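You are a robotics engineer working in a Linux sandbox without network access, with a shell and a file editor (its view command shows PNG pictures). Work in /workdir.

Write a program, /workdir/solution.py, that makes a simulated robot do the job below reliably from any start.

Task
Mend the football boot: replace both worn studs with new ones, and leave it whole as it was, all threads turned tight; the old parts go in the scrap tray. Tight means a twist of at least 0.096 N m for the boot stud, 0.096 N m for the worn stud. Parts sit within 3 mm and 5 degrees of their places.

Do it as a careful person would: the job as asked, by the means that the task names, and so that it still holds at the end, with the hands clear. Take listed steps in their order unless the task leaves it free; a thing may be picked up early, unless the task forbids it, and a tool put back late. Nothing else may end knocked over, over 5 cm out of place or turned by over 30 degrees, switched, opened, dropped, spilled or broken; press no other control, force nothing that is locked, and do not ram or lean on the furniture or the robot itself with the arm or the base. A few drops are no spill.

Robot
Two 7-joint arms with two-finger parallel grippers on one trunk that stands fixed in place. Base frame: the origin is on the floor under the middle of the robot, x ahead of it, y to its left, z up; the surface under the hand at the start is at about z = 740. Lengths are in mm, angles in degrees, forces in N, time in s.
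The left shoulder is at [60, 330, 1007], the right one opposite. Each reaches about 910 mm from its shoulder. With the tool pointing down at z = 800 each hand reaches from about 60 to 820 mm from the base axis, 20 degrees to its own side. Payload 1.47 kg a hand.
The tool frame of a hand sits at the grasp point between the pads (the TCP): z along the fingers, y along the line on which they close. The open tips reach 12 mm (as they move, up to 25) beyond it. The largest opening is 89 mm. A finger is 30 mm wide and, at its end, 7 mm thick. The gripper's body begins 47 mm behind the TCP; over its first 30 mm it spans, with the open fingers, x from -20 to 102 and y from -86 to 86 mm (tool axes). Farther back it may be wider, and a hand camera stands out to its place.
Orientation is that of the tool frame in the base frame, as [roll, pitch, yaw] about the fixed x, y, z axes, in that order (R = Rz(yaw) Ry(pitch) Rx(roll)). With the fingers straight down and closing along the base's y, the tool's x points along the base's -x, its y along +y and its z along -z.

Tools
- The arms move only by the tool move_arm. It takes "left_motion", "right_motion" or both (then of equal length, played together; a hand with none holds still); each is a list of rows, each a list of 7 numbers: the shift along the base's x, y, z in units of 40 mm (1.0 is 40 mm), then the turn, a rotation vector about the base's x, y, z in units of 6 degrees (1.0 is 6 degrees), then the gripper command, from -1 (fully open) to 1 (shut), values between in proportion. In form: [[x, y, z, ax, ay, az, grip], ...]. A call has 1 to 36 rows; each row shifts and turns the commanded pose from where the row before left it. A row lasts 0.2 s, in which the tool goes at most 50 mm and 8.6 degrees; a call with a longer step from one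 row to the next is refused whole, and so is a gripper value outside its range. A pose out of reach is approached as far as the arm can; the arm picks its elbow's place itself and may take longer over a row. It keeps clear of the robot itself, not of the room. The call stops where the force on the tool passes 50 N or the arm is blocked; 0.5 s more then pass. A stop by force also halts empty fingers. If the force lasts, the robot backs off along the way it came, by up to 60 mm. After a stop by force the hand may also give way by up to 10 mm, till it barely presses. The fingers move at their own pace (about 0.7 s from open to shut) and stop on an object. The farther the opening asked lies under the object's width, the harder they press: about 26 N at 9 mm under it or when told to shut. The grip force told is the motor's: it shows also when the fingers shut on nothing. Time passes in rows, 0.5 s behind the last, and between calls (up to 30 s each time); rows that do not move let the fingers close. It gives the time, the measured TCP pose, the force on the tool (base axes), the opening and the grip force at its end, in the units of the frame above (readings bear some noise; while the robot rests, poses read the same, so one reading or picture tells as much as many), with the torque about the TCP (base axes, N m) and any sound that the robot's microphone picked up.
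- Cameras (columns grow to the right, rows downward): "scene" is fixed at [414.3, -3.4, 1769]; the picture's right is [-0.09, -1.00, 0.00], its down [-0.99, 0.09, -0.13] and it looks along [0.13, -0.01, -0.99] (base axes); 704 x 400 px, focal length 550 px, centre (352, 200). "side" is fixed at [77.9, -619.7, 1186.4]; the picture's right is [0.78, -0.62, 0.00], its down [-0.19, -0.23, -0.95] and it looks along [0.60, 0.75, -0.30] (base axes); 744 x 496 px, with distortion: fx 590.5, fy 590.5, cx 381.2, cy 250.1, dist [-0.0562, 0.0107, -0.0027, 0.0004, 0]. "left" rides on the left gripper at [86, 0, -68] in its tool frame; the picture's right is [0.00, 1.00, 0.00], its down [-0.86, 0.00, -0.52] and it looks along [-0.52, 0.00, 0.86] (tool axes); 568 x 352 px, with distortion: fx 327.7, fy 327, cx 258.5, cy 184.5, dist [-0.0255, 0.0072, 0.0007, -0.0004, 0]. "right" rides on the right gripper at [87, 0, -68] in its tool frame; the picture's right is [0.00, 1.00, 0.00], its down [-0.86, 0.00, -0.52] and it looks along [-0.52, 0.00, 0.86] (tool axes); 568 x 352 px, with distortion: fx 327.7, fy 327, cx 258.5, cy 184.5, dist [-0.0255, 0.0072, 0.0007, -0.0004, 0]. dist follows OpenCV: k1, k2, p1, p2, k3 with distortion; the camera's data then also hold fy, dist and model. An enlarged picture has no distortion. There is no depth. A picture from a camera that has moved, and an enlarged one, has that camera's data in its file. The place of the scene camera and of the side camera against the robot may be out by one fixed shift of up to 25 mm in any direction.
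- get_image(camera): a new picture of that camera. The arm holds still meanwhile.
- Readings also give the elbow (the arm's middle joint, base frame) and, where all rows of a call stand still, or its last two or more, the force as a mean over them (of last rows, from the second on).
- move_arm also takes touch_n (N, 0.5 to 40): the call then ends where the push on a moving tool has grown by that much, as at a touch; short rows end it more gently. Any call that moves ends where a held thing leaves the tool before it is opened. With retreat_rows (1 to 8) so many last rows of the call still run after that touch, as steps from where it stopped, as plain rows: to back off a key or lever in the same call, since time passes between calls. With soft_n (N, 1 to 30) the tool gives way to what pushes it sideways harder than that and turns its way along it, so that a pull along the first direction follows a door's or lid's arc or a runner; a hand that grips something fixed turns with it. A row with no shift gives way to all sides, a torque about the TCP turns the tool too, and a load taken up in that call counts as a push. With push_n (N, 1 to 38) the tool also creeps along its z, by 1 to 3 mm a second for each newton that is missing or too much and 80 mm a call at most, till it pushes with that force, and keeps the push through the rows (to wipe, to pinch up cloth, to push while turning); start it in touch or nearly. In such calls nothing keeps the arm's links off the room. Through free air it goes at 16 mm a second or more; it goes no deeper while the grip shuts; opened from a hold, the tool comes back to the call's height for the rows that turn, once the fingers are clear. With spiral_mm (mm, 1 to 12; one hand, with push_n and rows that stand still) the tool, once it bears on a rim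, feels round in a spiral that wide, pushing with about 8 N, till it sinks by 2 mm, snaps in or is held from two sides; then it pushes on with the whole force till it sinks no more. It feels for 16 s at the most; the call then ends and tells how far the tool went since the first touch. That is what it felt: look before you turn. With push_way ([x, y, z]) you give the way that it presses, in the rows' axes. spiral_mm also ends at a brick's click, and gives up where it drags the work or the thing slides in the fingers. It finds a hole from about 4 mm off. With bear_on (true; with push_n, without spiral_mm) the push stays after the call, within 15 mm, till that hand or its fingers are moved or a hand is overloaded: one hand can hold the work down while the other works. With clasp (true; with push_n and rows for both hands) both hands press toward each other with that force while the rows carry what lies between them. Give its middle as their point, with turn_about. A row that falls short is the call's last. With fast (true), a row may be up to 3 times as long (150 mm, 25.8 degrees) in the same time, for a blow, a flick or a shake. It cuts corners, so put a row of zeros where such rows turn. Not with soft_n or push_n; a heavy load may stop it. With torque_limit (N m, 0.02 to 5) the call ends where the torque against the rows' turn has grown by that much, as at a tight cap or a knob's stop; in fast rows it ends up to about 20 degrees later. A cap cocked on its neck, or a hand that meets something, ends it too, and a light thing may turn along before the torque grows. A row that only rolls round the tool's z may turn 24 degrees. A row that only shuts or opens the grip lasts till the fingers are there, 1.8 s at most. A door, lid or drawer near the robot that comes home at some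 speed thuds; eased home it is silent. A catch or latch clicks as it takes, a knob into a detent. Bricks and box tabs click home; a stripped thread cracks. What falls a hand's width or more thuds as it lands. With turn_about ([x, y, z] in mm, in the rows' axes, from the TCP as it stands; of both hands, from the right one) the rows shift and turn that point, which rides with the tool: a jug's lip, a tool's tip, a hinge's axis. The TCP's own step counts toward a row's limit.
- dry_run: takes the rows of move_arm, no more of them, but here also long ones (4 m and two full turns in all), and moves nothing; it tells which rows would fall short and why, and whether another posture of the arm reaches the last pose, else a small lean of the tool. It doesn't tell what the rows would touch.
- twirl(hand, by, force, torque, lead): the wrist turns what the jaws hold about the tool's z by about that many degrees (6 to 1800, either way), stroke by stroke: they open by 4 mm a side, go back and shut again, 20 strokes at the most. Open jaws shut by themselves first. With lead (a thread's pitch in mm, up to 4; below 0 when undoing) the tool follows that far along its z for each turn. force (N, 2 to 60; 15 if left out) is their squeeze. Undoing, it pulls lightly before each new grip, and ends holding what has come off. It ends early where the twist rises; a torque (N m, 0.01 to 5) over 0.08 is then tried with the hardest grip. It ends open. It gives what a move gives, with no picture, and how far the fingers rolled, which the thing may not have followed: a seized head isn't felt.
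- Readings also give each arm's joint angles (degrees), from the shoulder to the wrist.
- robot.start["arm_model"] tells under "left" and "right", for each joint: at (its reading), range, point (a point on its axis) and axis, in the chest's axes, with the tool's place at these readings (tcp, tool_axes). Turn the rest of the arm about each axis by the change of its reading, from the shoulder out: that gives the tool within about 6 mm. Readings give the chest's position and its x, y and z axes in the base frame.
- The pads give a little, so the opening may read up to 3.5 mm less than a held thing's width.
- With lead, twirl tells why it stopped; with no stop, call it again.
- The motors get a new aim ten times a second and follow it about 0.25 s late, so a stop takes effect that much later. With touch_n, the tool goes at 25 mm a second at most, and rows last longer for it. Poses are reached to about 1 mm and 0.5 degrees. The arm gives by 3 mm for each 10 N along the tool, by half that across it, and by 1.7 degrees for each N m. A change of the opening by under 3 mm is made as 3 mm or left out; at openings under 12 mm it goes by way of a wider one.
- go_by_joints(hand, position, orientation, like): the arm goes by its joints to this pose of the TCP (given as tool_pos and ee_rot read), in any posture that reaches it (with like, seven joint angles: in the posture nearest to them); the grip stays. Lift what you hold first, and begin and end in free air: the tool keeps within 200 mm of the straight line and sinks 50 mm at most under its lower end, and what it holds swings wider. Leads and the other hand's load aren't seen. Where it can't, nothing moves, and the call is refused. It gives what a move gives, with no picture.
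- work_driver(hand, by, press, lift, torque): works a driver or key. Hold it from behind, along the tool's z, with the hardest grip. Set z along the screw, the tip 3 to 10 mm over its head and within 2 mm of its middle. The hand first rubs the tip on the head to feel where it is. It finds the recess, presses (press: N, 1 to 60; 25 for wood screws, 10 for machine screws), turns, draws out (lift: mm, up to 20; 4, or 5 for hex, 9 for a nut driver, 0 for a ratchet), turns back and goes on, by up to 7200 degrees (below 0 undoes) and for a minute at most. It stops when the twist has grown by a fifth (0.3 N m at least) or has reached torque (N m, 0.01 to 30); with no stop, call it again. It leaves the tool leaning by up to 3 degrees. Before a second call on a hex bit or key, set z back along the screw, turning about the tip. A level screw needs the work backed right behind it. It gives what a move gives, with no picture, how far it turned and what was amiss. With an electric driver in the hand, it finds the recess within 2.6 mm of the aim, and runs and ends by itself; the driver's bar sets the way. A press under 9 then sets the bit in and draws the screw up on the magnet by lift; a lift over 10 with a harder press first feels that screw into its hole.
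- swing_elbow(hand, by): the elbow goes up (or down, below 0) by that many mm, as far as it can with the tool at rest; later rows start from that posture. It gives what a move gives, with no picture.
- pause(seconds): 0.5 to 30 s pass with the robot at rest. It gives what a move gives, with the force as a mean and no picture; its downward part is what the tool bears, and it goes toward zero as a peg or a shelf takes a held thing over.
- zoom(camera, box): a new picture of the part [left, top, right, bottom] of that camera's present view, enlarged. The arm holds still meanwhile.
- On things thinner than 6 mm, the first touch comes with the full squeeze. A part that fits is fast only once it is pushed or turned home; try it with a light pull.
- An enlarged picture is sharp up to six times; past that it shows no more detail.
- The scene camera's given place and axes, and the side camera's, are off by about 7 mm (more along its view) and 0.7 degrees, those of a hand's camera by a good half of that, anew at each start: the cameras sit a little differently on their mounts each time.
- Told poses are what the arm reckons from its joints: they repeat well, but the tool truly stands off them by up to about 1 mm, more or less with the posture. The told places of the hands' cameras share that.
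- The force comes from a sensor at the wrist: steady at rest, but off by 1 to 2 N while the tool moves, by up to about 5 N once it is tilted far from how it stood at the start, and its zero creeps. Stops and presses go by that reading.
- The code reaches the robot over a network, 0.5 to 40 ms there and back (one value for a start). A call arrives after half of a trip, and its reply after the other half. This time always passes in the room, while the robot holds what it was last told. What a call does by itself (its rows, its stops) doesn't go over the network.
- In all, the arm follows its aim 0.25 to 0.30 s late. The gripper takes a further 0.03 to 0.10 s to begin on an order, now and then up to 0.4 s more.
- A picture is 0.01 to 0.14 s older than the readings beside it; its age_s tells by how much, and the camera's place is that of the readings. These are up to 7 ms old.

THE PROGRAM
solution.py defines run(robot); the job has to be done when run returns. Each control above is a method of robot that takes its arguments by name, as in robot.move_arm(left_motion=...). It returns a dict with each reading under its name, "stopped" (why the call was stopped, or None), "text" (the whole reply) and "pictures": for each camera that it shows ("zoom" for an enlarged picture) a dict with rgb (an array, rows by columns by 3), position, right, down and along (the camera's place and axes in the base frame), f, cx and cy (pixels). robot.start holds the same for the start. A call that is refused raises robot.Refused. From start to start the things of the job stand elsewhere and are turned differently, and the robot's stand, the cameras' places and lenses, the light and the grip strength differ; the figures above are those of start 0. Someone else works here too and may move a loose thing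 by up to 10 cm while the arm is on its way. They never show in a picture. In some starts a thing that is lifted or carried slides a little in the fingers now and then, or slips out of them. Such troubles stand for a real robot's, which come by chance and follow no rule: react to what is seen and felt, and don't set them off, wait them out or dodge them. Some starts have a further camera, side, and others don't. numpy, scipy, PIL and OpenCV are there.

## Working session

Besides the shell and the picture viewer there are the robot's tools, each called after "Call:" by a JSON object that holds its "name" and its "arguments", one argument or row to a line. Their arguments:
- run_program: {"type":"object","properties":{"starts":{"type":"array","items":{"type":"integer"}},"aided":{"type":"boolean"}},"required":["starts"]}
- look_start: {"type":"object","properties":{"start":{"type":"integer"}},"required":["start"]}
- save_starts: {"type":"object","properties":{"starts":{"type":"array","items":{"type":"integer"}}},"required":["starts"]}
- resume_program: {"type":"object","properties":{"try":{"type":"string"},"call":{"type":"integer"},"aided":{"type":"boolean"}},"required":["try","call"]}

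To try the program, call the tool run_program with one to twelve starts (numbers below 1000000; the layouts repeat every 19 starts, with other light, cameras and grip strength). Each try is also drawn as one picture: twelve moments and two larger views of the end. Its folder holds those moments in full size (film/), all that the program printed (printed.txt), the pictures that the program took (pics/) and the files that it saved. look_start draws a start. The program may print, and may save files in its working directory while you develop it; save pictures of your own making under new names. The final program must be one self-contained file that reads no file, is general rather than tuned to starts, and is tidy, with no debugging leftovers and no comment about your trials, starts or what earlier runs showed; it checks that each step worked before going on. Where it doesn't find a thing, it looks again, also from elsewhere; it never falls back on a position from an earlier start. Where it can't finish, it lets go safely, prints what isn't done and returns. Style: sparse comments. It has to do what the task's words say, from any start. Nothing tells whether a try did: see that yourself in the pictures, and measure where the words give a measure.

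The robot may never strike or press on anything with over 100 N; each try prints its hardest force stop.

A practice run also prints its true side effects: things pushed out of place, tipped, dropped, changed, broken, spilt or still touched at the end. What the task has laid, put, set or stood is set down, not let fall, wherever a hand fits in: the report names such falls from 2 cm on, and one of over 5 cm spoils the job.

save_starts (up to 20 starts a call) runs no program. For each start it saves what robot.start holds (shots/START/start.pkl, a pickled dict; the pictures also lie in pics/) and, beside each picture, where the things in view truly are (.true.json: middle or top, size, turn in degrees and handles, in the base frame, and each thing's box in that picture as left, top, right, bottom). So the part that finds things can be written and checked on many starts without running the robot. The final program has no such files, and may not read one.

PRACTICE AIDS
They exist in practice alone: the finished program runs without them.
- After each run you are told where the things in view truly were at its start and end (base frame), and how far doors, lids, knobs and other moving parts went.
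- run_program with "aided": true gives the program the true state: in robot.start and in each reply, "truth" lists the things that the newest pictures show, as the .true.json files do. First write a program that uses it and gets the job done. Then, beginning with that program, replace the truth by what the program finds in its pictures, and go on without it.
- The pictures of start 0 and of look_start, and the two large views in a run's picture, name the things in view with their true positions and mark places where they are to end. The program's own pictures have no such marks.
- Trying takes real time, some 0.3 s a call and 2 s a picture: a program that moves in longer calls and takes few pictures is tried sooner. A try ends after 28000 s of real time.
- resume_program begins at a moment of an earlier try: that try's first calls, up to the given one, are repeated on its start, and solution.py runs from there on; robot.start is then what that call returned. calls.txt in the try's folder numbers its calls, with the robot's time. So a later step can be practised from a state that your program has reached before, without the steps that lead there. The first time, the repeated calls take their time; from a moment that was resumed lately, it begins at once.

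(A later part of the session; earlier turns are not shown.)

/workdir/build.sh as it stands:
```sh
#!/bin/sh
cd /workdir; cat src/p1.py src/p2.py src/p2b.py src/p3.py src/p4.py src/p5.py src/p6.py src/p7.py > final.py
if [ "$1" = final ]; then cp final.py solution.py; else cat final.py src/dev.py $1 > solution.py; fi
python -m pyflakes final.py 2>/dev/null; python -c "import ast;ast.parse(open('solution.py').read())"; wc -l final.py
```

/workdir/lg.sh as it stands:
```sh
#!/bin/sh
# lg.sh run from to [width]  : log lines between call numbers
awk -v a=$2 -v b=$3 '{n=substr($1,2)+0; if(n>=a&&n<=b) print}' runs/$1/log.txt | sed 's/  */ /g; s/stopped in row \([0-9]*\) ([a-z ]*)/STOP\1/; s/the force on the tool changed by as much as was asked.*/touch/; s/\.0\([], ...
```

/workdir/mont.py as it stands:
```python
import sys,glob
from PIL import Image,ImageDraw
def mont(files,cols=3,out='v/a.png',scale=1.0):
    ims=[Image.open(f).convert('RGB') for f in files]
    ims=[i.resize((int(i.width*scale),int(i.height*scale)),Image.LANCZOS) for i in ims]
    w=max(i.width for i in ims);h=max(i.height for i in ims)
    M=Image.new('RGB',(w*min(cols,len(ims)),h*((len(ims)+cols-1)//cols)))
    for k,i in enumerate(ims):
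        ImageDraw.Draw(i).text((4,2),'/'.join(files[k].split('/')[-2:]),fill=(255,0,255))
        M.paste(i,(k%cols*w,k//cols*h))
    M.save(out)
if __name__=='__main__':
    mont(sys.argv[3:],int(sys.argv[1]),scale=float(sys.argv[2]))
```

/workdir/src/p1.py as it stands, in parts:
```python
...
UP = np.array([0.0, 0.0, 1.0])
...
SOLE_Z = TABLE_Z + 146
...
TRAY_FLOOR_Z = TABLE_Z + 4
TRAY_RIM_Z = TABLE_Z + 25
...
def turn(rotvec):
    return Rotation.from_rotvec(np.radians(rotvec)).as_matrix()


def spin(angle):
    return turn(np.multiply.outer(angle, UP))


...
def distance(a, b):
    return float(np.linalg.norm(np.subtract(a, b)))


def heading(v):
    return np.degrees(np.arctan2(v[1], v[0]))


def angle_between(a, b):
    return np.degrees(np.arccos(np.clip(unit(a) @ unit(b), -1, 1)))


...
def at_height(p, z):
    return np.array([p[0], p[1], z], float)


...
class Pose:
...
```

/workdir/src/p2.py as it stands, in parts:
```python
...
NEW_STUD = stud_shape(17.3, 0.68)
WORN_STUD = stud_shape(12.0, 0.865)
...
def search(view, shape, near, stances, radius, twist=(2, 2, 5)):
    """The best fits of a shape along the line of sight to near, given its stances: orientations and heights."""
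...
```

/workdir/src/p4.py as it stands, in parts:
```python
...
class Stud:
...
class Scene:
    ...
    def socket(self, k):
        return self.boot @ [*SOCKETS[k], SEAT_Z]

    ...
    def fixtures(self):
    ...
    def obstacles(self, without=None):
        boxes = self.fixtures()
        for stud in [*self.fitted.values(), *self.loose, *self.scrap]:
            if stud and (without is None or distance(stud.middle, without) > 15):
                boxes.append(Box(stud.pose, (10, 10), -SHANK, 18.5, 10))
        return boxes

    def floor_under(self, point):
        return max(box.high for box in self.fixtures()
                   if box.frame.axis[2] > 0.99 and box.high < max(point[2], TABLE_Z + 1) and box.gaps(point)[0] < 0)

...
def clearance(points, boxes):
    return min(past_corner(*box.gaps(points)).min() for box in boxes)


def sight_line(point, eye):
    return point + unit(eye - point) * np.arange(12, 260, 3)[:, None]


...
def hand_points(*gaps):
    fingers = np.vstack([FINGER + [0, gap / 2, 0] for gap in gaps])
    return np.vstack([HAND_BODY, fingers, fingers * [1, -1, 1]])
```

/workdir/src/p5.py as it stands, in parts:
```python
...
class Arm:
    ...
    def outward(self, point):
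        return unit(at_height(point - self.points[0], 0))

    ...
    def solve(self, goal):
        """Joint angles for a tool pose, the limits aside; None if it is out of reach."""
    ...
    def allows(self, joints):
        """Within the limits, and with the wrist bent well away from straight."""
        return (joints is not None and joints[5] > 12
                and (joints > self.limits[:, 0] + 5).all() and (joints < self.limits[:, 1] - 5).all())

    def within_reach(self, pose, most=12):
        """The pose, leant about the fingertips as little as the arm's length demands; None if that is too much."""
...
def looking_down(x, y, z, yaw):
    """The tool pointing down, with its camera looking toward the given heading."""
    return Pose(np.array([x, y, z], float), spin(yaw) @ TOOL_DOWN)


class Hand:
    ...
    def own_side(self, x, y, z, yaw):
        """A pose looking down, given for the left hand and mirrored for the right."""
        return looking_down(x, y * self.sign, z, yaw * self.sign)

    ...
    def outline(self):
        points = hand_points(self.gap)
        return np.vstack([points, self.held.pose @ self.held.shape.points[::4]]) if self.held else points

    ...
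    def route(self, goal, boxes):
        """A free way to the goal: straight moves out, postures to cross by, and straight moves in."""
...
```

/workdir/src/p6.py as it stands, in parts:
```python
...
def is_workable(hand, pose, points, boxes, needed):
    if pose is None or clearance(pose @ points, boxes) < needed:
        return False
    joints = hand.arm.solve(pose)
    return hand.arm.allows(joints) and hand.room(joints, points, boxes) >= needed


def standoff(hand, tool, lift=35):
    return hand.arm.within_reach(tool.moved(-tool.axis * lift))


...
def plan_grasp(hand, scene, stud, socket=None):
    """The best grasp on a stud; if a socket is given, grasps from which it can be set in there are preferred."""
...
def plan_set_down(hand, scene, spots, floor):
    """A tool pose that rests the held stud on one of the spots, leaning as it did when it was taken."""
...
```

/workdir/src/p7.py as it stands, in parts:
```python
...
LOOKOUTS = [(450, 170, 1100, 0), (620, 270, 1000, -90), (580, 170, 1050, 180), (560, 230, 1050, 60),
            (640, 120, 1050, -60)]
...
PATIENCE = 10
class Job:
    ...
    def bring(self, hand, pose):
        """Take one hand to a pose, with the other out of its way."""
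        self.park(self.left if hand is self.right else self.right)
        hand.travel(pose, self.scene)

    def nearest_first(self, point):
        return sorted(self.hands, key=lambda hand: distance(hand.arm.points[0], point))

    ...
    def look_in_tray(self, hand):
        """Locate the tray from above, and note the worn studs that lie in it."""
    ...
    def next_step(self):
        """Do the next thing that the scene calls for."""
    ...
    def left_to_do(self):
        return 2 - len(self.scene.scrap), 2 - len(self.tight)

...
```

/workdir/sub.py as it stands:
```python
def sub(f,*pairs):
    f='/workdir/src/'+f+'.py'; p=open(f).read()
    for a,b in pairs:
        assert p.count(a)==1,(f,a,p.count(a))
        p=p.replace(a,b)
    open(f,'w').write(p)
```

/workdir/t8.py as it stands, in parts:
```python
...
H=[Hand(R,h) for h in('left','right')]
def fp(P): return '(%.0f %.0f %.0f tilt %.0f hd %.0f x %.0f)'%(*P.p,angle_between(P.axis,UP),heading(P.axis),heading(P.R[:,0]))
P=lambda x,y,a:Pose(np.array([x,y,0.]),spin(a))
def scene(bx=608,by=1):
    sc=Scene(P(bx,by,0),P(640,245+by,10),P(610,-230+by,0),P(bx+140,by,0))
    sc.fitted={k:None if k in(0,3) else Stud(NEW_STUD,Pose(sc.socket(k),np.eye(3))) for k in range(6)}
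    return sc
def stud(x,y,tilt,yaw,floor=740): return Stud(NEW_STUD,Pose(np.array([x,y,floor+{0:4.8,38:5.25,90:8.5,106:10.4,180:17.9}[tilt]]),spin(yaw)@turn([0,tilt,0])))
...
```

```bash
cd /workdir && cat > t18.py <<'E'
from t8 import *
h=H[0]; print(h.arm.limits[6])
for T in ((635,245),(722,261),(600,339)):
    T=np.array([*T,0.])
    for yaw in (0,-40,40,-90,90):
        y=yaw+heading(h.arm.outward(T)); p=h.arm.within_reach(looking_down(*(T-spin(y)[:,0]*30)[:2],SOLE_Z+110,y),25); q=h.arm.solve(p)
        print(T[:2],yaw,q.round(0),h.arm.allows(q))
E
python t18.py; grep -n "own_side\|looking_down" src/p*.py
```

```text
[-175.  175.]
[635. 245.] 0 [  8.  15.   0.  93.   0.  72. 180.] False
[635. 245.] -40 [  6.  16.   0.  91.   0.  72. 138.] True
[635. 245.] 40 [  10.   16.    0.   91.    0.   72. -138.] True
[635. 245.] -90 [ 5. 21.  0. 84.  0. 74. 87.] True
[635. 245.] 90 [ 11.  21.   0.  84.   0.  74. -87.] True
[722. 261.] 0 [  6.  35.   0.  64.   0.  81. 180.] False
[722. 261.] -40 [  4.  37.   0.  61.   0.  83. 138.] True
[722. 261.] 40 [   8.   37.    0.   61.    0.   83. -138.] True
[722. 261.] -90 [ 3. 46.  0. 46.  0. 88. 87.] True
[722. 261.] 90 [  9.  46.   0.  46.   0.  88. -87.] True
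[600. 339.] 0 [ -1.   7.   0. 104.   0.  69. 180.] False
[600. 339.] -40 [ -3.   8.   0. 102.   0.  70. 138.] True
[600. 339.] 40 [   1.    8.    0.  102.    0.   70. -138.] True
[600. 339.] -90 [-4. 13.  0. 96.  0. 71. 87.] True
[600. 339.] 90 [  2.  13.   0.  96.   0.  71. -87.] True
src/p5.py:67:def looking_down(x, y, z, yaw):
src/p5.py:85:    def own_side(self, x, y, z, yaw):
src/p5.py:87:        return looking_down(x, y * self.sign, z, yaw * self.sign)
src/p6.py:37:        pose = looking_down(*(stud.middle - spin(last + away)[:, 0] * ahead)[:2], SOLE_Z + 130, last + away)
src/p6.py:137:        upright = looking_down(*stud.pose.p + UP * (FINGER_TIP + 2.2), heading(stud.pose.R[:, 0]) + 90 + angle)
src/p7.py:21:        hand.travel(hand.own_side(*PARKED), self.scene)
src/p7.py:37:            self.bring(hand, hand.own_side(x, y, TABLE_Z + 90, yaw))
src/p7.py:51:                self.bring(hand, hand.own_side(*lookout))
src/p7.py:91:            self.bring(hand, hand.arm.within_reach(looking_down(x, y, SOLE_Z + 110, yaw), 25))
src/p7.py:105:            lookout = hand.own_side(x - back, y * hand.sign + aside, SOLE_Z + 170, yaw)
src/p7.py:189:            self.bring(hand, hand.own_side(*lookout))
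```

```bash
cd /workdir && python - <<'E'
from sub import sub
sub('p6',
('''def side_lookouts(hands, scene, stud):
    """Hands and poses for a view of a loose stud from a new side, those at right angles to the last view first."""
    boxes, last = scene.obstacles(without=stud.middle), heading(stud.middle - stud.views[-1].camera.p)
    for away, ahead, hand in itertools.product((90, -90, 135, -135, 180, 45, -45), (110, 10, 200), hands):
        pose = looking_down(*(stud.middle - spin(last + away)[:, 0] * ahead)[:2], SOLE_Z + 130, last + away)
        if (pose.p[0] > 330 and -150 < pose.p[1] * hand.sign < 380
                and is_workable(hand, pose, hand_points(30), boxes, 25)
                and clearance(sight_line(stud.middle, (pose @ hand.mount).p), boxes) > 6):
            yield hand, pose
''','''def lookouts_on(point, hands, scene, yaws, distances):
    """Hands and poses from which a point is in plain sight, looking toward these headings from these distances."""
    boxes = scene.obstacles(without=point)
    for yaw, ahead, hand in itertools.product(yaws, distances, hands):
        pose = hand.arm.within_reach(looking_down(*(point - spin(yaw)[:, 0] * ahead)[:2], SOLE_Z + 130, yaw))
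        if (is_workable(hand, pose, hand_points(30), boxes, 25) and pose.p[0] > 330
                and -220 < pose.p[1] * hand.sign < 420
                and clearance(sight_line(point, (pose @ hand.mount).p), boxes) > 6):
            yield hand, pose
'''))
sub('p7',
('''        for yaw in (0, -40, 40):
            yaw += heading(hand.arm.outward(scene.tray.p))
            x, y, _ = scene.tray.p - spin(yaw)[:, 0] * 30
            self.bring(hand, hand.arm.within_reach(looking_down(x, y, SOLE_Z + 110, yaw), 25))
''','''        for first in (-60, -120, 30):
            yaws = (first + np.array([0, 30, -30, 90, -90])) * hand.sign
            lookouts = lookouts_on(at_height(scene.tray.p, TRAY_RIM_Z + 10), [hand], scene, yaws, (40, 110))
            self.bring(*next(lookouts, (hand, hand.own_side(*LOOKOUTS[0]))))
'''),
('''        lookouts = list(itertools.islice(side_lookouts(self.nearest_first(stud.middle), self.scene, stud), 5))
        for hand, pose in lookouts[::2]:
''','''        yaws = heading(stud.middle - stud.views[-1].camera.p) + np.array([90, -90, 135, -135, 180, 45, -45])
        lookouts = lookouts_on(stud.middle, self.nearest_first(stud.middle), self.scene, yaws, (110, 10, 200))
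        lookouts = list(itertools.islice(lookouts, 0, 7, 3))
        for hand, pose in lookouts:
'''),
('''        x, y, _ = self.scene.boot.p
        for (back, aside, yaw), hand in itertools.product(((35, 70, 0), (30, 130, -35)), self.hands):
            lookout = hand.own_side(x - back, y * hand.sign + aside, SOLE_Z + 170, yaw)
            self.bring(hand, hand.arm.within_reach(lookout, 25))
            yield hand
''','''        x, y, _ = self.scene.boot.p
        for (back, aside, yaw), hand in itertools.product(((35, 70, 0), (30, 130, -35)), self.hands):
            pose = hand.arm.within_reach(hand.own_side(x - back, y * hand.sign + aside, SOLE_Z + 170, yaw), 25)
            if is_workable(hand, pose, hand.outline(), self.scene.fixtures(), 10):
                self.bring(hand, pose)
                yield hand
'''))
E
./build.sh; cat > t18.py <<'E'
from t8 import *
rng=np.random.default_rng(1)
def place(h,pose):
    h.pose=h.aim=pose; h.joints=h.arm.solve(pose); h.gap=17
for bx,by,tx,ty in ((608,1,635,245),(658,1,722,261),(608,51,600,339),(658,-99,660,195),(658,51,695,310),(608,1,608,211),(658,-49,688,190),(658,51,760,400),(608,1,530,300)):
    sc=scene(bx,by); sc.tray=P(tx,ty,rng.uniform(-30,30))
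    for h in H:
        place(h,h.arm.within_reach(looking_down(*(sc.socket(0)+UP*60),60)))
        h.held=Stud(WORN_STUD,Pose(np.array([0,0,24.]),turn([180,0,0]))); h.taken_at=looking_down(600,0,900,60)
        spots=sc.tray@[(x,y,TRAY_FLOOR_Z) for y in(0,-14,14) for x in(-24,24)]
        t=time.time(); tool=plan_set_down(h,sc,spots,TRAY_FLOOR_Z); t=time.time()-t
        out=[]
        for first in(-60,-120,30):
            l=next(lookouts_on(at_height(sc.tray.p,TRAY_RIM_Z+10),[h],sc,(first+np.array([0,30,-30,90,-90]))*h.sign,(40,110)),None)
            if l:
                try:
                    h.route(l[1],sc.obstacles()); r='ok'
                    if tool: p0=h.pose; place(h,l[1]); h.route(standoff(h,tool,30),sc.obstacles()); place(h,p0)
                except Setback as e: r=str(e)
            out.append(l and fp(l[1])+r)
        print((bx,by,tx,ty),h.side[0],tool and fp(tool),'%.1fs'%t,out)
E
python t18.py
```

```text
1526 final.py
(608, 1, 635, 245) l (611 245 773 tilt 180 hd 0 x -0) 0.1s ['(615 280 1016 tilt 180 hd 0 x 120)ok', '(655 280 1016 tilt 180 hd 0 x 60)ok', '(600 225 1016 tilt 180 hd 0 x -150)ok']
(608, 1, 635, 245) r None 3.9s ['(577 147 1016 tilt 172 hd 43 x -120)ok', '(537 187 1016 tilt 172 hd 47 x -150)ok', '(577 147 1016 tilt 172 hd 43 x -120)ok']
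(658, 1, 722, 261) l (701 250 773 tilt 180 hd 0 x -160) 0.0s ['(702 296 1016 tilt 180 hd 0 x 120)ok', '(740 296 1016 tilt 176 hd -3 x 60)ok', '(687 241 1016 tilt 180 hd 0 x -150)ok']
(658, 1, 722, 261) r None 4.4s [None, None, None]
(608, 51, 600, 339) l (578 348 773 tilt 180 hd 0 x 160) 0.0s ['(580 374 1016 tilt 180 hd 0 x 120)ok', '(620 374 1016 tilt 180 hd 0 x 60)ok', '(565 319 1016 tilt 180 hd 0 x -150)ok']
(608, 51, 600, 339) r None 4.2s [None, None, None]
(658, -99, 660, 195) l (639 184 773 tilt 180 hd 0 x -160) 0.0s ['(640 230 1016 tilt 180 hd 0 x 120)ok', '(680 230 1016 tilt 180 hd 0 x 60)ok', '(625 175 1016 tilt 180 hd 0 x -150)ok']
(658, -99, 660, 195) r None 5.0s ['(603 98 1016 tilt 174 hd 38 x -120)ok', '(656 82 1015 tilt 168 hd 35 x -89)ok', '(547 192 1016 tilt 170 hd 47 x 180)ok']
(658, 51, 695, 310) l (671 315 773 tilt 180 hd 0 x -100) 0.3s ['(675 345 1016 tilt 180 hd 0 x 120)ok', '(715 345 1016 tilt 180 hd 0 x 60)ok', '(660 290 1016 tilt 180 hd 0 x -150)ok']
(658, 51, 695, 310) r None 4.3s [None, None, None]
(608, 1, 608, 211) l (584 213 773 tilt 180 hd 0 x -180) 0.0s ['(588 246 1016 tilt 180 hd 0 x 120)ok', '(628 246 1016 tilt 180 hd 0 x 60)ok', '(573 191 1016 tilt 180 hd 0 x -150)ok']
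(608, 1, 608, 211) r (582 210 773 tilt 172 hd 46 x -160) 1.5s ['(553 116 1016 tilt 180 hd 0 x -120)ok', '(513 156 1016 tilt 180 hd 0 x -150)ok', '(496 209 1016 tilt 174 hd 51 x 180)ok']
(658, -49, 688, 190) l (665 182 773 tilt 180 hd 0 x -160) 0.0s ['(668 225 1016 tilt 180 hd 0 x 120)ok', '(708 225 1016 tilt 180 hd 0 x 60)ok', '(653 170 1016 tilt 180 hd 0 x -150)ok']
(658, -49, 688, 190) r None 2.9s ['(630 92 1016 tilt 171 hd 37 x -120)ok', '(590 133 1016 tilt 172 hd 41 x -150)ok', '(630 92 1016 tilt 171 hd 37 x -120)ok']
(658, 51, 760, 400) l (736 402 773 tilt 180 hd 0 x -0) 0.0s ['(725 420 1016 tilt 179 hd 8 x 150)ok', '(725 420 1016 tilt 179 hd 8 x 150)ok', '(725 380 1016 tilt 179 hd 4 x -150)ok']
(658, 51, 760, 400) r None 3.3s [None, None, None]
(608, 1, 530, 300) l (506 299 773 tilt 180 hd 0 x -0) 0.0s ['(510 335 1016 tilt 180 hd 0 x 120)ok', '(550 335 1016 tilt 180 hd 0 x 60)ok', '(495 280 1016 tilt 180 hd 0 x -150)ok']
(608, 1, 530, 300) r None 3.3s ['(528 188 1016 tilt 173 hd 48 x -90)ok', '(528 188 1016 tilt 173 hd 48 x -90)ok', None]
```

```bash
cd /workdir && python - <<'E'
from sub import sub
sub('p6',('''                and -220 < pose.p[1] * hand.sign < 420
''','''                and -220 < pose.p[1] * hand.sign < 420 and abs(pose.p[1] - scene.boot.p[1]) < 470
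'''))
E
./build.sh
```

```text
1526 final.py
```

Call:
{"name": "run_program", "arguments": {
  "starts": [33,38]
}}

```text
start 33: the program ran to its end; ended at 1029 s after 307 calls; force stops 0; side effects: none; picture: runs/022_start33/film.png
truly, at the start (base frame, mm): boot stud middle [512.0, -216.0, 749.0], turned 82.0 degrees; boot stud middle [629.0, 148.0, 899.0], turned -90.0 degrees; boot stud middle [577.0, 23.0, 899.0], turned -90.0 degrees; boot stud middle [628.0, -178.0, 764.0], turned 94.0 degrees; boot stud middle [584.0, -33.0, 899.0], turned -90.0 degrees; boot stud middle [640.0, -33.0, 899.0], turned -90.0 degrees; worn stud middle [586.0, 148.0, 896.0], turned -90.0 degrees; worn stud middle [639.0, 23.0, 896.0], turned -90.0 degrees; scrap tray top [600.0, 339.0, 744.0], turned -82.0 degrees
truly, at the end (base frame, mm): boot stud middle [586.0, 148.0, 899.0], turned -118.0 degrees; boot stud middle [629.0, 148.0, 899.0], turned -90.0 degrees; boot stud middle [577.0, 23.0, 899.0], turned -90.0 degrees; boot stud middle [639.0, 23.0, 899.0], turned -180.0 degrees; boot stud middle [584.0, -33.0, 899.0], turned -90.0 degrees; boot stud middle [640.0, -33.0, 899.0], turned -90.0 degrees; worn stud middle [577.0, 335.0, 753.0], turned 60.0 degrees; worn stud middle [625.0, 342.0, 753.0], turned 160.0 degrees; scrap tray top [601.0, 339.0, 744.0], turned -82.0 degrees; scrap tray middle [601.0, 339.0, 752.0], turned -82.0 degrees; stud block middle [598.0, -180.0, 749.0], turned -86.0 degrees; football boot middle [608.0, 51.0, 816.0], turned -90.0 degrees
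Both studs are replaced and tight; the worn ones lie in the tray.

start 38: the program ran to its end; ended at 1148 s after 390 calls; force stops 0; side effects: none; picture: runs/022_start38/film.png
truly, at the start (base frame, mm): boot stud middle [647.0, -283.0, 749.0], turned -146.0 degrees; boot stud middle [629.0, 98.0, 899.0], turned -90.0 degrees; boot stud middle [577.0, -27.0, 899.0], turned -90.0 degrees; boot stud middle [638.0, -168.0, 748.0], turned -4.0 degrees; boot stud middle [584.0, -83.0, 899.0], turned -90.0 degrees; boot stud middle [640.0, -83.0, 899.0], turned -90.0 degrees; worn stud middle [586.0, 98.0, 896.0], turned -90.0 degrees; worn stud middle [639.0, -27.0, 896.0], turned -90.0 degrees; scrap tray top [635.0, 245.0, 744.0], turned -120.0 degrees; football boot middle [608.0, 1.0, 816.0], turned -90.0 degrees; stud block middle [619.0, -227.0, 749.0], turned -94.0 degrees
truly, at the end (base frame, mm): boot stud middle [639.0, -27.0, 899.0], turned -46.0 degrees; boot stud middle [629.0, 98.0, 899.0], turned -90.0 degrees; boot stud middle [577.0, -27.0, 899.0], turned -90.0 degrees; boot stud middle [586.0, 98.0, 899.0], turned 15.0 degrees; boot stud middle [584.0, -83.0, 899.0], turned -90.0 degrees; boot stud middle [640.0, -83.0, 899.0], turned -90.0 degrees; worn stud middle [630.0, 228.0, 753.0], turned -18.0 degrees; worn stud middle [615.0, 256.0, 753.0], turned -150.0 degrees; scrap tray top [635.0, 245.0, 744.0], turned -120.0 degrees; stud block middle [619.0, -227.0, 749.0], turned -94.0 degrees; scrap tray middle [635.0, 245.0, 752.0], turned -120.0 degrees; football boot middle [608.0, 1.0, 816.0], turned -90.0 degrees
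Both studs are replaced and tight; the worn ones lie in the tray.
```

```bash
cd /workdir; grep -h "TRAY\|survey" runs/022_start38/log.txt | cut -c1-150; grep -h "TRAY" runs/022_start33/log.txt | cut -c1-150; grep -h "_tray" runs/022_start3*/log.txt | awk '{for(i=1;i<=NF;i++) if($i=="m") printf "%s ",$(i+1)}'; python mont.py 1 0.8 runs/022_start38/film.png
```

```text
[9 t6] = survey boot 607 1 0 tray 633 246 150 block 621 -230 176 card 738 -54 -5
[29 t45] = survey boot 608 3 0 tray 636 248 150 block 621 -226 176 card 739 -52 -5
[43 t60] = survey boot 607 3 0 tray 636 249 150 block 621 -227 176 card 738 -52 -5
[71 t248] = TRAY (636.6 244.6 0.0|tilt 0.0 hd -153 x 150) []
[84 t262] = TRAY (636.5 244.5 0.0|tilt 0.0 hd -170 x 150) [[-25.0, -1.0, 753.0]]
[93 t276] = survey boot 608 3 0 tray 636 248 150 block 622 -227 176 card 739 -52 -5
[117 t461] = TRAY (636.6 244.2 0.0|tilt 0.0 hd 151 x 150) [[-24.0, -0.0, 753.0]]
[131 t476] = TRAY (637.6 244.4 0.0|tilt 0.0 hd -160 x 150) [[-5.0, 17.0, 753.0], [23.0, -0.0, 753.0]]
[140 t493] = survey boot 608 3 0 tray 635 248 150 block 621 -227 176 card 739 -52 -5
[202 t595] = survey boot 608 3 0 tray 636 248 150 block 621 -228 176 card 739 -52 -5
[240 t647] = survey boot 608 1 0 tray 636 249 150 block 621 -228 176 card 740 -54 -5
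[268 t820] = survey boot 607 1 0 tray 635 248 150 block 621 -227 176 card 738 -54 -5
[316 t897] = survey boot 608 2 0 tray 637 247 150 block 621 -228 176 card 739 -53 -5
[370 t979] = survey boot 608 2 0 tray 636 248 150 block 622 -228 176 card 739 -53 -5
[74 t251] = TRAY (599.4 337.7 0.0|tilt 0.0 hd -121 x 8) []
[87 t268] = TRAY (600.7 337.6 0.0|tilt 0.0 hd -91 x 8) [[-25.0, -1.0, 753.0]]
[122 t468] = TRAY (601.1 337.6 0.0|tilt 0.0 hd -114 x 8) [[-25.0, -1.0, 753.0]]
[137 t485] = TRAY (602.4 336.8 0.0|tilt 0.0 hd 52 x 8) [[-25.0, -1.0, 753.0], [24.0, -1.0, 753.0]]
0.86 0.91 0.90 0.92 0.92 0.91 0.92 0.92 0.91 0.91 0.91 0.91 0.89 0.90 0.90 0.90 0.90 0.90 0.89 0.91 0.90 0.90 0.89 0.90 0.90 0.90 
```

View /workdir/v/a.png

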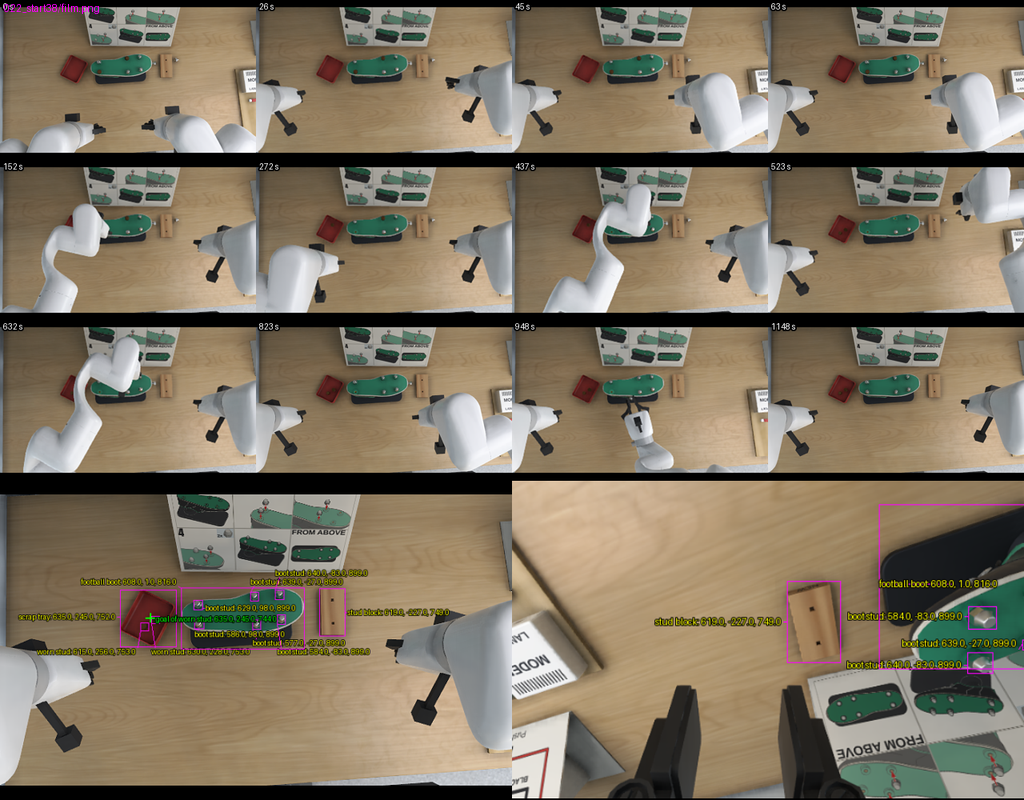

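```bash
cd /workdir && ./lg.sh 022_start38 117 131 170 | grep -v "IDENT\|_tray"; python mont.py 3 0.9 $(ls runs/022_start38/o*_tray.jpg | sed -n '7,8p') $(ls runs/022_start38/o*_grip.jpg | sed -n '4p')
```

```text
[117 t461] search o029_worn (658.7 230.9 745.5|tilt 1.4 hd 155 x 8) m 0.74 near [660,228,749] 
[117 t461] search o030_worn (657.8 232.2 749.2|tilt 0.9 hd 148 x 7) m 0.76 near [659,229.5,753] 
[117 t461] = TRAY (636.6 244.2 0.0|tilt 0.0 hd 151 x 150) [[-24,-0,753]]
[117 t461] > set_down left
[118 t466] go_by l [613.3,257.1,828.8] e [-0.5,-0.3,-1.2] g 16.8 F [-0.3,-0.6,0.1] q [8,26,0,106,0,47,158] [0,0,0,0,0,0,0] 
[119 t467] move_ l [614.3,257.1,801.4] e [0.2,-0.2,-0.1] g 16.8 F [-0.3,-0.6,0.4] q [8,29,0,107,0,44,157] 
[120 t467] grip o031_grip (-1.6 -0.1 22.7|tilt 179.2 hd 16 x -150) -> (-1.7 0.0 23.1|tilt 179.1 hd -123 x -149) m 0.70 
[121 t470] move_ l [614.8,256.9,780.6] e [0.5,-0.3,-0.9] g 16.8 F [-0.4,-0.5,0.6] q [8,31,0,107,0,41,157] {'touch_n': 6} 
[122 t472] move_ l [614.9,256.8,771] e [0.6,-0.4,7.5] g 16.8 F [-0.5,-0.4,0.8] q [8,32,-1,107,0,40,157] {'touch_n': 4} STOP7: touch
[123 t473] move_ l [614.9,256.8,771] e [0,0,0] g 29.7 F [-0.4,-0.3,0.4] q [8,32,0,107,0,40,157] 
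[124 t474] move_ l [613.9,257.1,800.7] e [-1,0.3,-0.3] g 29.7 F [-0.7,-0.4,0] q [8,29,-1,107,1,44,157] 
[125 t475] move_ l [613.1,257.5,830.1] e [-0.6,0.3,0.1] g 29.7 F [-0.5,-0.2,0.3] q [8,26,-1,106,1,47,157] 
[126 t476] go_by l [616.8,279,1017] e [0.2,0.2,1] g 29.7 F [-0.5,-0.3,0.1] q [4,16,2,89,0,75,126] [-1,0,2,0,0,0,0] 
[130 t476] search o033_worn (634.2 225.9 753.4|tilt 179.5 hd -90 x 12) m 0.74 near [636,224,749] 
[130 t476] search o034_worn (633.6 227.2 756.9|tilt 179.1 hd -83 x 12) m 0.76 near [635.3,225.5,753] 
[131 t476] search o035_worn (618.5 254.6 745.5|tilt 1.4 hd 132 x 0) m 0.75 near [620,252,749] 
[131 t476] search o036_worn (618.0 255.6 749.2|tilt 0.9 hd 129 x 1) m 0.78 near [619.5,253.2,753] 
[131 t476] = TRAY (637.6 244.4 0.0|tilt 0.0 hd -160 x 150) [[-5,17,753],[23,-0,753]]
```

View /workdir/v/a.png

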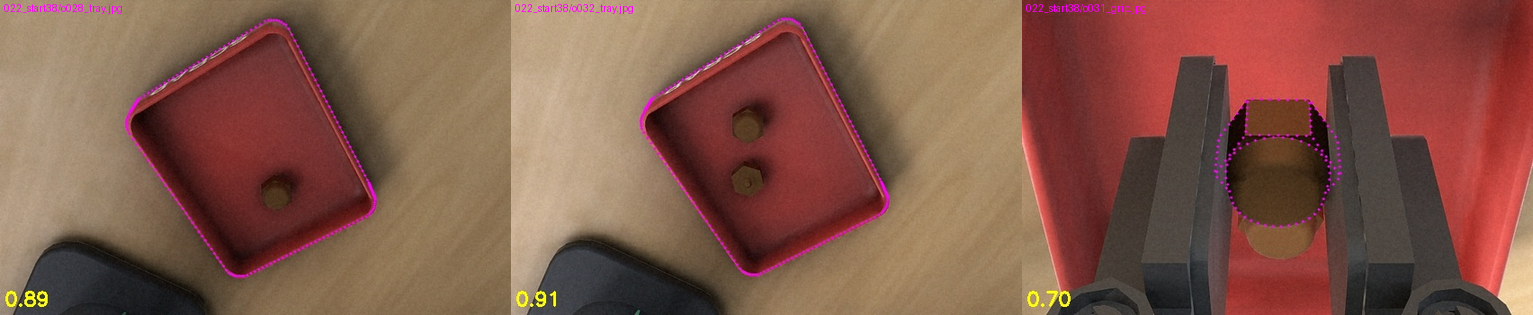

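```bash
cd /workdir && python - <<'E'
from sub import sub
sub('p7',
('''        patience = PATIENCE
        while any(self.left_to_do()) and patience:
            before, self.last_grasp = self.left_to_do(), None
''','''        patience, fewest = PATIENCE, sum(self.left_to_do())
        while any(self.left_to_do()) and patience:
            patience, self.last_grasp = patience - 1, None
'''),
('''                self.next_step()
''','''                self.next_step()
                if not any(self.left_to_do()):
                    self.look_in_tray(self.nearest_first(self.scene.tray.p)[0])
'''),
('''            patience = patience - 1 if self.left_to_do() == before else PATIENCE
''','''            if sum(self.left_to_do()) < fewest:
                patience, fewest = PATIENCE, sum(self.left_to_do())
'''))
E
./build.sh; cat > t19.py <<'E'
import glob,re
for lg in sorted(glob.glob('runs/0[12][0-9]_start*/log.txt')):
    if lg[5:8]<'018': continue
    L=open(lg).read().split('\n'); boot=None
    for i,l in enumerate(L):
        m=re.search(r'survey boot (\d+) (-?\d+)',l)
        if m: boot=m.groups()
        if 'SETBACK' in l and 'slipped' in l and 'SETBACK' not in L[i-1]:
            mv=[x for x in L[:i] if re.search(r'(move_|go_by) [lr] \[',x)][-2:]
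            pos=[re.search(r'(move_|go_by) [lr] \[(\S+), (\S+), (\S+)\].* g (\S+)',x).groups() for x in mv]
            nxt=[x for x in L[i:] if '> pick_loose' in x or '> tighten' in x or '> move_over' in x][:1]
            print(lg[5:16],boot,l.split('SETBACK in ')[1].split()[0],*['%s(%.0f %.0f %.0f g%s)'%(p[0][:2],*map(float,p[1:4]),p[4]) for p in pos],'->',nxt and nxt[0].split('> ')[1][:48])
E
python t19.py
```

```text
1529 final.py
018_start19 ('609', '6') set_down go(456 -67 840 g0.0) mo(456 -65 841 g29.9) -> pick_loose left (347.0 -100.4 750.7|tilt 106.2 h
018_start20 ('658', '-50') insert go(517 -17 990 g0.0) mo(517 -17 991 g30.0) -> pick_loose left (380.4 -54.6 750.0|tilt 103.0 hd
018_start20 ('658', '-49') insert go(463 81 858 g0.0) mo(462 80 858 g30.0) -> pick_loose left (448.2 72.5 750.3|tilt 105.9 hd 
018_start20 ('658', '-49') set_down go(488 76 909 g0.0) mo(489 76 912 g30.0) -> pick_loose left (477.5 53.7 750.2|tilt 106.2 hd 
018_start21 ('607', '-5') set_down go(451 -67 830 g0.0) mo(451 -67 830 g30.1) -> pick_loose left (427.7 19.9 750.4|tilt 104.9 hd 
018_start23 ('607', '-1') set_down go(462 -49 996 g0.0) mo(463 -49 996 g30.0) -> pick_loose left (444.7 -82.6 745.0|tilt 34.7 hd 
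018_start27 ('608', '49') set_down mo(475 71 995 g0.0) mo(475 71 995 g29.9) -> pick_loose right (476.4 -9.0 748.5|tilt 89.5 hd 
018_start30 ('658', '-49') set_down mo(451 -49 909 g0.0) mo(450 -49 908 g30.0) -> pick_loose right (464.5 -13.1 744.8|tilt 32.0 hd
018_start31 ('607', '-50') insert mo(527 20 938 g0.0) mo(527 20 938 g30.0) -> pick_loose right (269.9 -54.2 748.4|tilt 90.2 hd
018_start31 ('607', '-50') insert go(453 0 996 g0.0) mo(453 0 996 g30.0) -> pick_loose left (515.7 26.6 748.6|tilt 90.0 hd -
018_start31 ('607', '-50') insert mo(528 2 996 g0.0) mo(528 2 996 g30.0) -> pick_loose left (482.1 22.8 750.2|tilt 105.8 hd 
020_start22 ('656', '1') scrap go(679 176 972 g0.0) mo(679 176 972 g30.0) -> pick_loose left (678.0 181.8 745.3|tilt 1.2 hd -
020_start22 ('656', '1') set_down mo(448 -60 787 g0.0) mo(448 -60 787 g30.0) -> pick_loose left (449.4 -57.5 745.1|tilt 35.8 hd 
020_start22 ('656', '1') scrap mo(454 -55 964 g0.0) mo(454 -55 964 g30.0) -> pick_loose left (522.5 -91.6 748.5|tilt 89.9 hd 
020_start25 ('660', '56') insert go(509 43 996 g0.0) mo(509 43 995 g30.1) -> pick_loose right (552.4 -52.2 745.2|tilt 34.5 hd
021_start46 ('609', '55') pick_loose mo(450 58 803 g0.0) mo(450 58 803 g30.1) -> pick_loose left (449.9 59.4 745.3|tilt 0.7 hd -9
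021_start48 ('605', '-0') set_down go(526 70 947 g0.0) mo(526 70 947 g30.0) -> pick_loose left (528.8 3.5 748.6|tilt 90.0 hd 12
```

```bash
cd /workdir && cat > t20.py <<'E'
from t8 import *
import multiprocessing as mp
def case(i):
    rng=np.random.default_rng(i); bx=rng.choice([608,658]); by=rng.choice([-49,1,51]); sc=scene(bx,by); sc.card=P(bx+135,by-50,0)
    while 1:
        x,y=np.array([bx-20,by+30])+rng.normal(size=2)*[70,110]
        fl=sc.floor_under(np.array([x,y,800.]))
        tilt=rng.choice([0,38,90,90,106,106,106]); st=stud(x,y,tilt,rng.uniform(0,360),fl)
        pts=st.pose@NEW_STUD.points
        if clearance(pts,[b for b in sc.fixtures() if b.high>fl])>0 and all(sc.floor_under(np.array([x+a,y+b,800.]))==fl for a in(-6,6) for b in (-6,6)): break
    t=time.time(); g=None
    for h in sorted(H,key=lambda h:distance(h.arm.points[0],st.middle)):
        g=g or plan_grasp(h,sc,st)
    return round(x-bx),round(y-by),fl,int(tilt),bx,g and round(angle_between(g.tool.axis,-UP)),round(time.time()-t,1)
if __name__=='__main__':
    with mp.Pool(2) as p: res=p.map(case,range(160),1)
    pickle.dump(res,open('/tmp/map.pkl','wb'))
    print(len(res),sum(r[5] is None for r in res)); print(*sorted(r for r in res if r[5] is None),sep='\n')
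E
OMP_NUM_THREADS=1 OPENBLAS_NUM_THREADS=1 timeout 570 python t20.py
```

```text
160 59
(-76, 35, 740.0, 106, np.int64(608), None, 3.7)
(-53, 36, 751.0, 106, np.int64(658), None, 2.8)
(-53, 104, 751.0, 38, np.int64(658), None, 4.7)
(-49, 26, 751.0, 90, np.int64(658), None, 2.5)
(-43, 35, 751.0, 106, np.int64(608), None, 2.8)
(-41, -11, 751.0, 106, np.int64(658), None, 2.7)
(-40, 1, 751.0, 106, np.int64(608), None, 2.7)
(-36, -27, 751.0, 38, np.int64(608), None, 5.4)
(-34, 167, 740.0, 106, np.int64(608), None, 2.6)
(-32, 9, 751.0, 90, np.int64(608), None, 2.4)
(-32, 213, 744.0, 106, np.int64(658), None, 2.7)
(-26, -50, 751.0, 106, np.int64(608), None, 2.0)
(-23, -56, 751.0, 0, np.int64(658), None, 12.2)
(-23, -11, 751.0, 90, np.int64(658), None, 1.9)
(-20, -28, 751.0, 90, np.int64(658), None, 2.4)
(-19, 18, 751.0, 106, np.int64(658), None, 2.8)
(-15, -86, 751.0, 38, np.int64(658), None, 3.6)
(-13, -92, 751.0, 106, np.int64(658), None, 2.6)
(-11, 5, 751.0, 106, np.int64(658), None, 2.5)
(-5, -68, 751.0, 90, np.int64(608), None, 3.4)
(0, -71, 751.0, 0, np.int64(608), None, 12.6)
(0, -31, 751.0, 90, np.int64(658), None, 2.4)
(1, 0, 751.0, 106, np.int64(658), None, 2.7)
(4, -98, 751.0, 0, np.int64(608), None, 16.4)
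(4, -29, 751.0, 106, np.int64(658), None, 2.7)
(5, -32, 751.0, 106, np.int64(608), None, 2.7)
(6, -100, 751.0, 90, np.int64(608), None, 2.4)
(7, 4, 751.0, 90, np.int64(658), None, 3.6)
(8, -12, 751.0, 38, np.int64(658), None, 5.1)
(11, -29, 751.0, 106, np.int64(608), None, 2.6)
(16, -43, 751.0, 90, np.int64(608), None, 2.6)
(19, -38, 751.0, 38, np.int64(658), None, 6.7)
(20, -42, 751.0, 0, np.int64(658), None, 16.5)
(21, -12, 751.0, 106, np.int64(658), None, 2.6)
(21, 147, 740.0, 0, np.int64(608), None, 16.9)
(23, -83, 751.0, 106, np.int64(658), None, 2.6)
(27, -34, 751.0, 38, np.int64(658), None, 4.7)
(31, -114, 751.0, 106, np.int64(658), None, 2.7)
(32, -77, 751.0, 106, np.int64(608), None, 2.7)
(32, 151, 740.0, 90, np.int64(658), None, 2.7)
(34, -49, 751.0, 90, np.int64(608), None, 2.5)
(34, -12, 751.0, 106, np.int64(658), None, 2.8)
(34, 157, 740.0, 38, np.int64(608), None, 4.9)
(45, 34, 751.0, 0, np.int64(608), None, 15.6)
(46, -52, 751.0, 106, np.int64(658), None, 2.9)
(46, -33, 751.0, 106, np.int64(608), None, 3.8)
(50, 19, 751.0, 38, np.int64(658), None, 4.8)
(50, 76, 751.0, 106, np.int64(658), None, 2.7)
(53, 112, 751.0, 38, np.int64(658), None, 5.0)
(67, -37, 740.0, 106, np.int64(608), None, 2.6)
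(67, 249, 744.0, 106, np.int64(608), None, 3.8)
(77, 56, 740.0, 90, np.int64(608), None, 2.5)
(78, 36, 740.0, 106, np.int64(658), None, 2.5)
(80, -60, 740.0, 106, np.int64(658), None, 2.6)
(85, -87, 740.0, 106, np.int64(658), None, 2.7)
(92, 40, 740.0, 38, np.int64(658), None, 5.6)
(106, -100, 740.0, 38, np.int64(658), None, 5.2)
(109, 13, 740.0, 106, np.int64(658), None, 4.7)
(116, 80, 740.0, 38, np.int64(658), None, 6.7)
```

```bash
cd /workdir && ls && cat build.sh && wc -l src/*.py final.py solution.py
```

```text
build.sh
e1.py
e2.py
e3.py
e4.py
e5.py
e6.py
e7.py
e8.py
final.py
ld.py
lg.sh
mkstate.py
mont.py
pics
pr.sh
res.sh
runs
shots
solution.py
src
start0
sub.py
summ.py
t1.py
t10.py
t11.py
t12.py
t13.py
t14.py
t15.py
t16.py
t17.py
t18.py
t19.py
t2.py
t20.py
t3.py
t4.py
t5.py
t6.py
t7.py
t8.py
t9.py
tb.py
tc.py
tc2.py
tc3.py
tk.py
tv.py
v
x1.py
x2.py
xlib.py
#!/bin/sh
cd /workdir; cat src/p1.py src/p2.py src/p2b.py src/p3.py src/p4.py src/p5.py src/p6.py src/p7.py > final.py
if [ "$1" = final ]; then cp final.py solution.py; else cat final.py src/dev.py $1 > solution.py; fi
python -m pyflakes final.py 2>/dev/null; python -c "import ast;ast.parse(open('solution.py').read())"; wc -l final.py
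   120 src/dev.py
   118 src/p1.py
   238 src/p2.py
    34 src/p2b.py
   108 src/p3.py
   146 src/p4.py
   224 src/p5.py
   162 src/p6.py
   499 src/p7.py
  1529 final.py
  1649 solution.py
  4827 total
```

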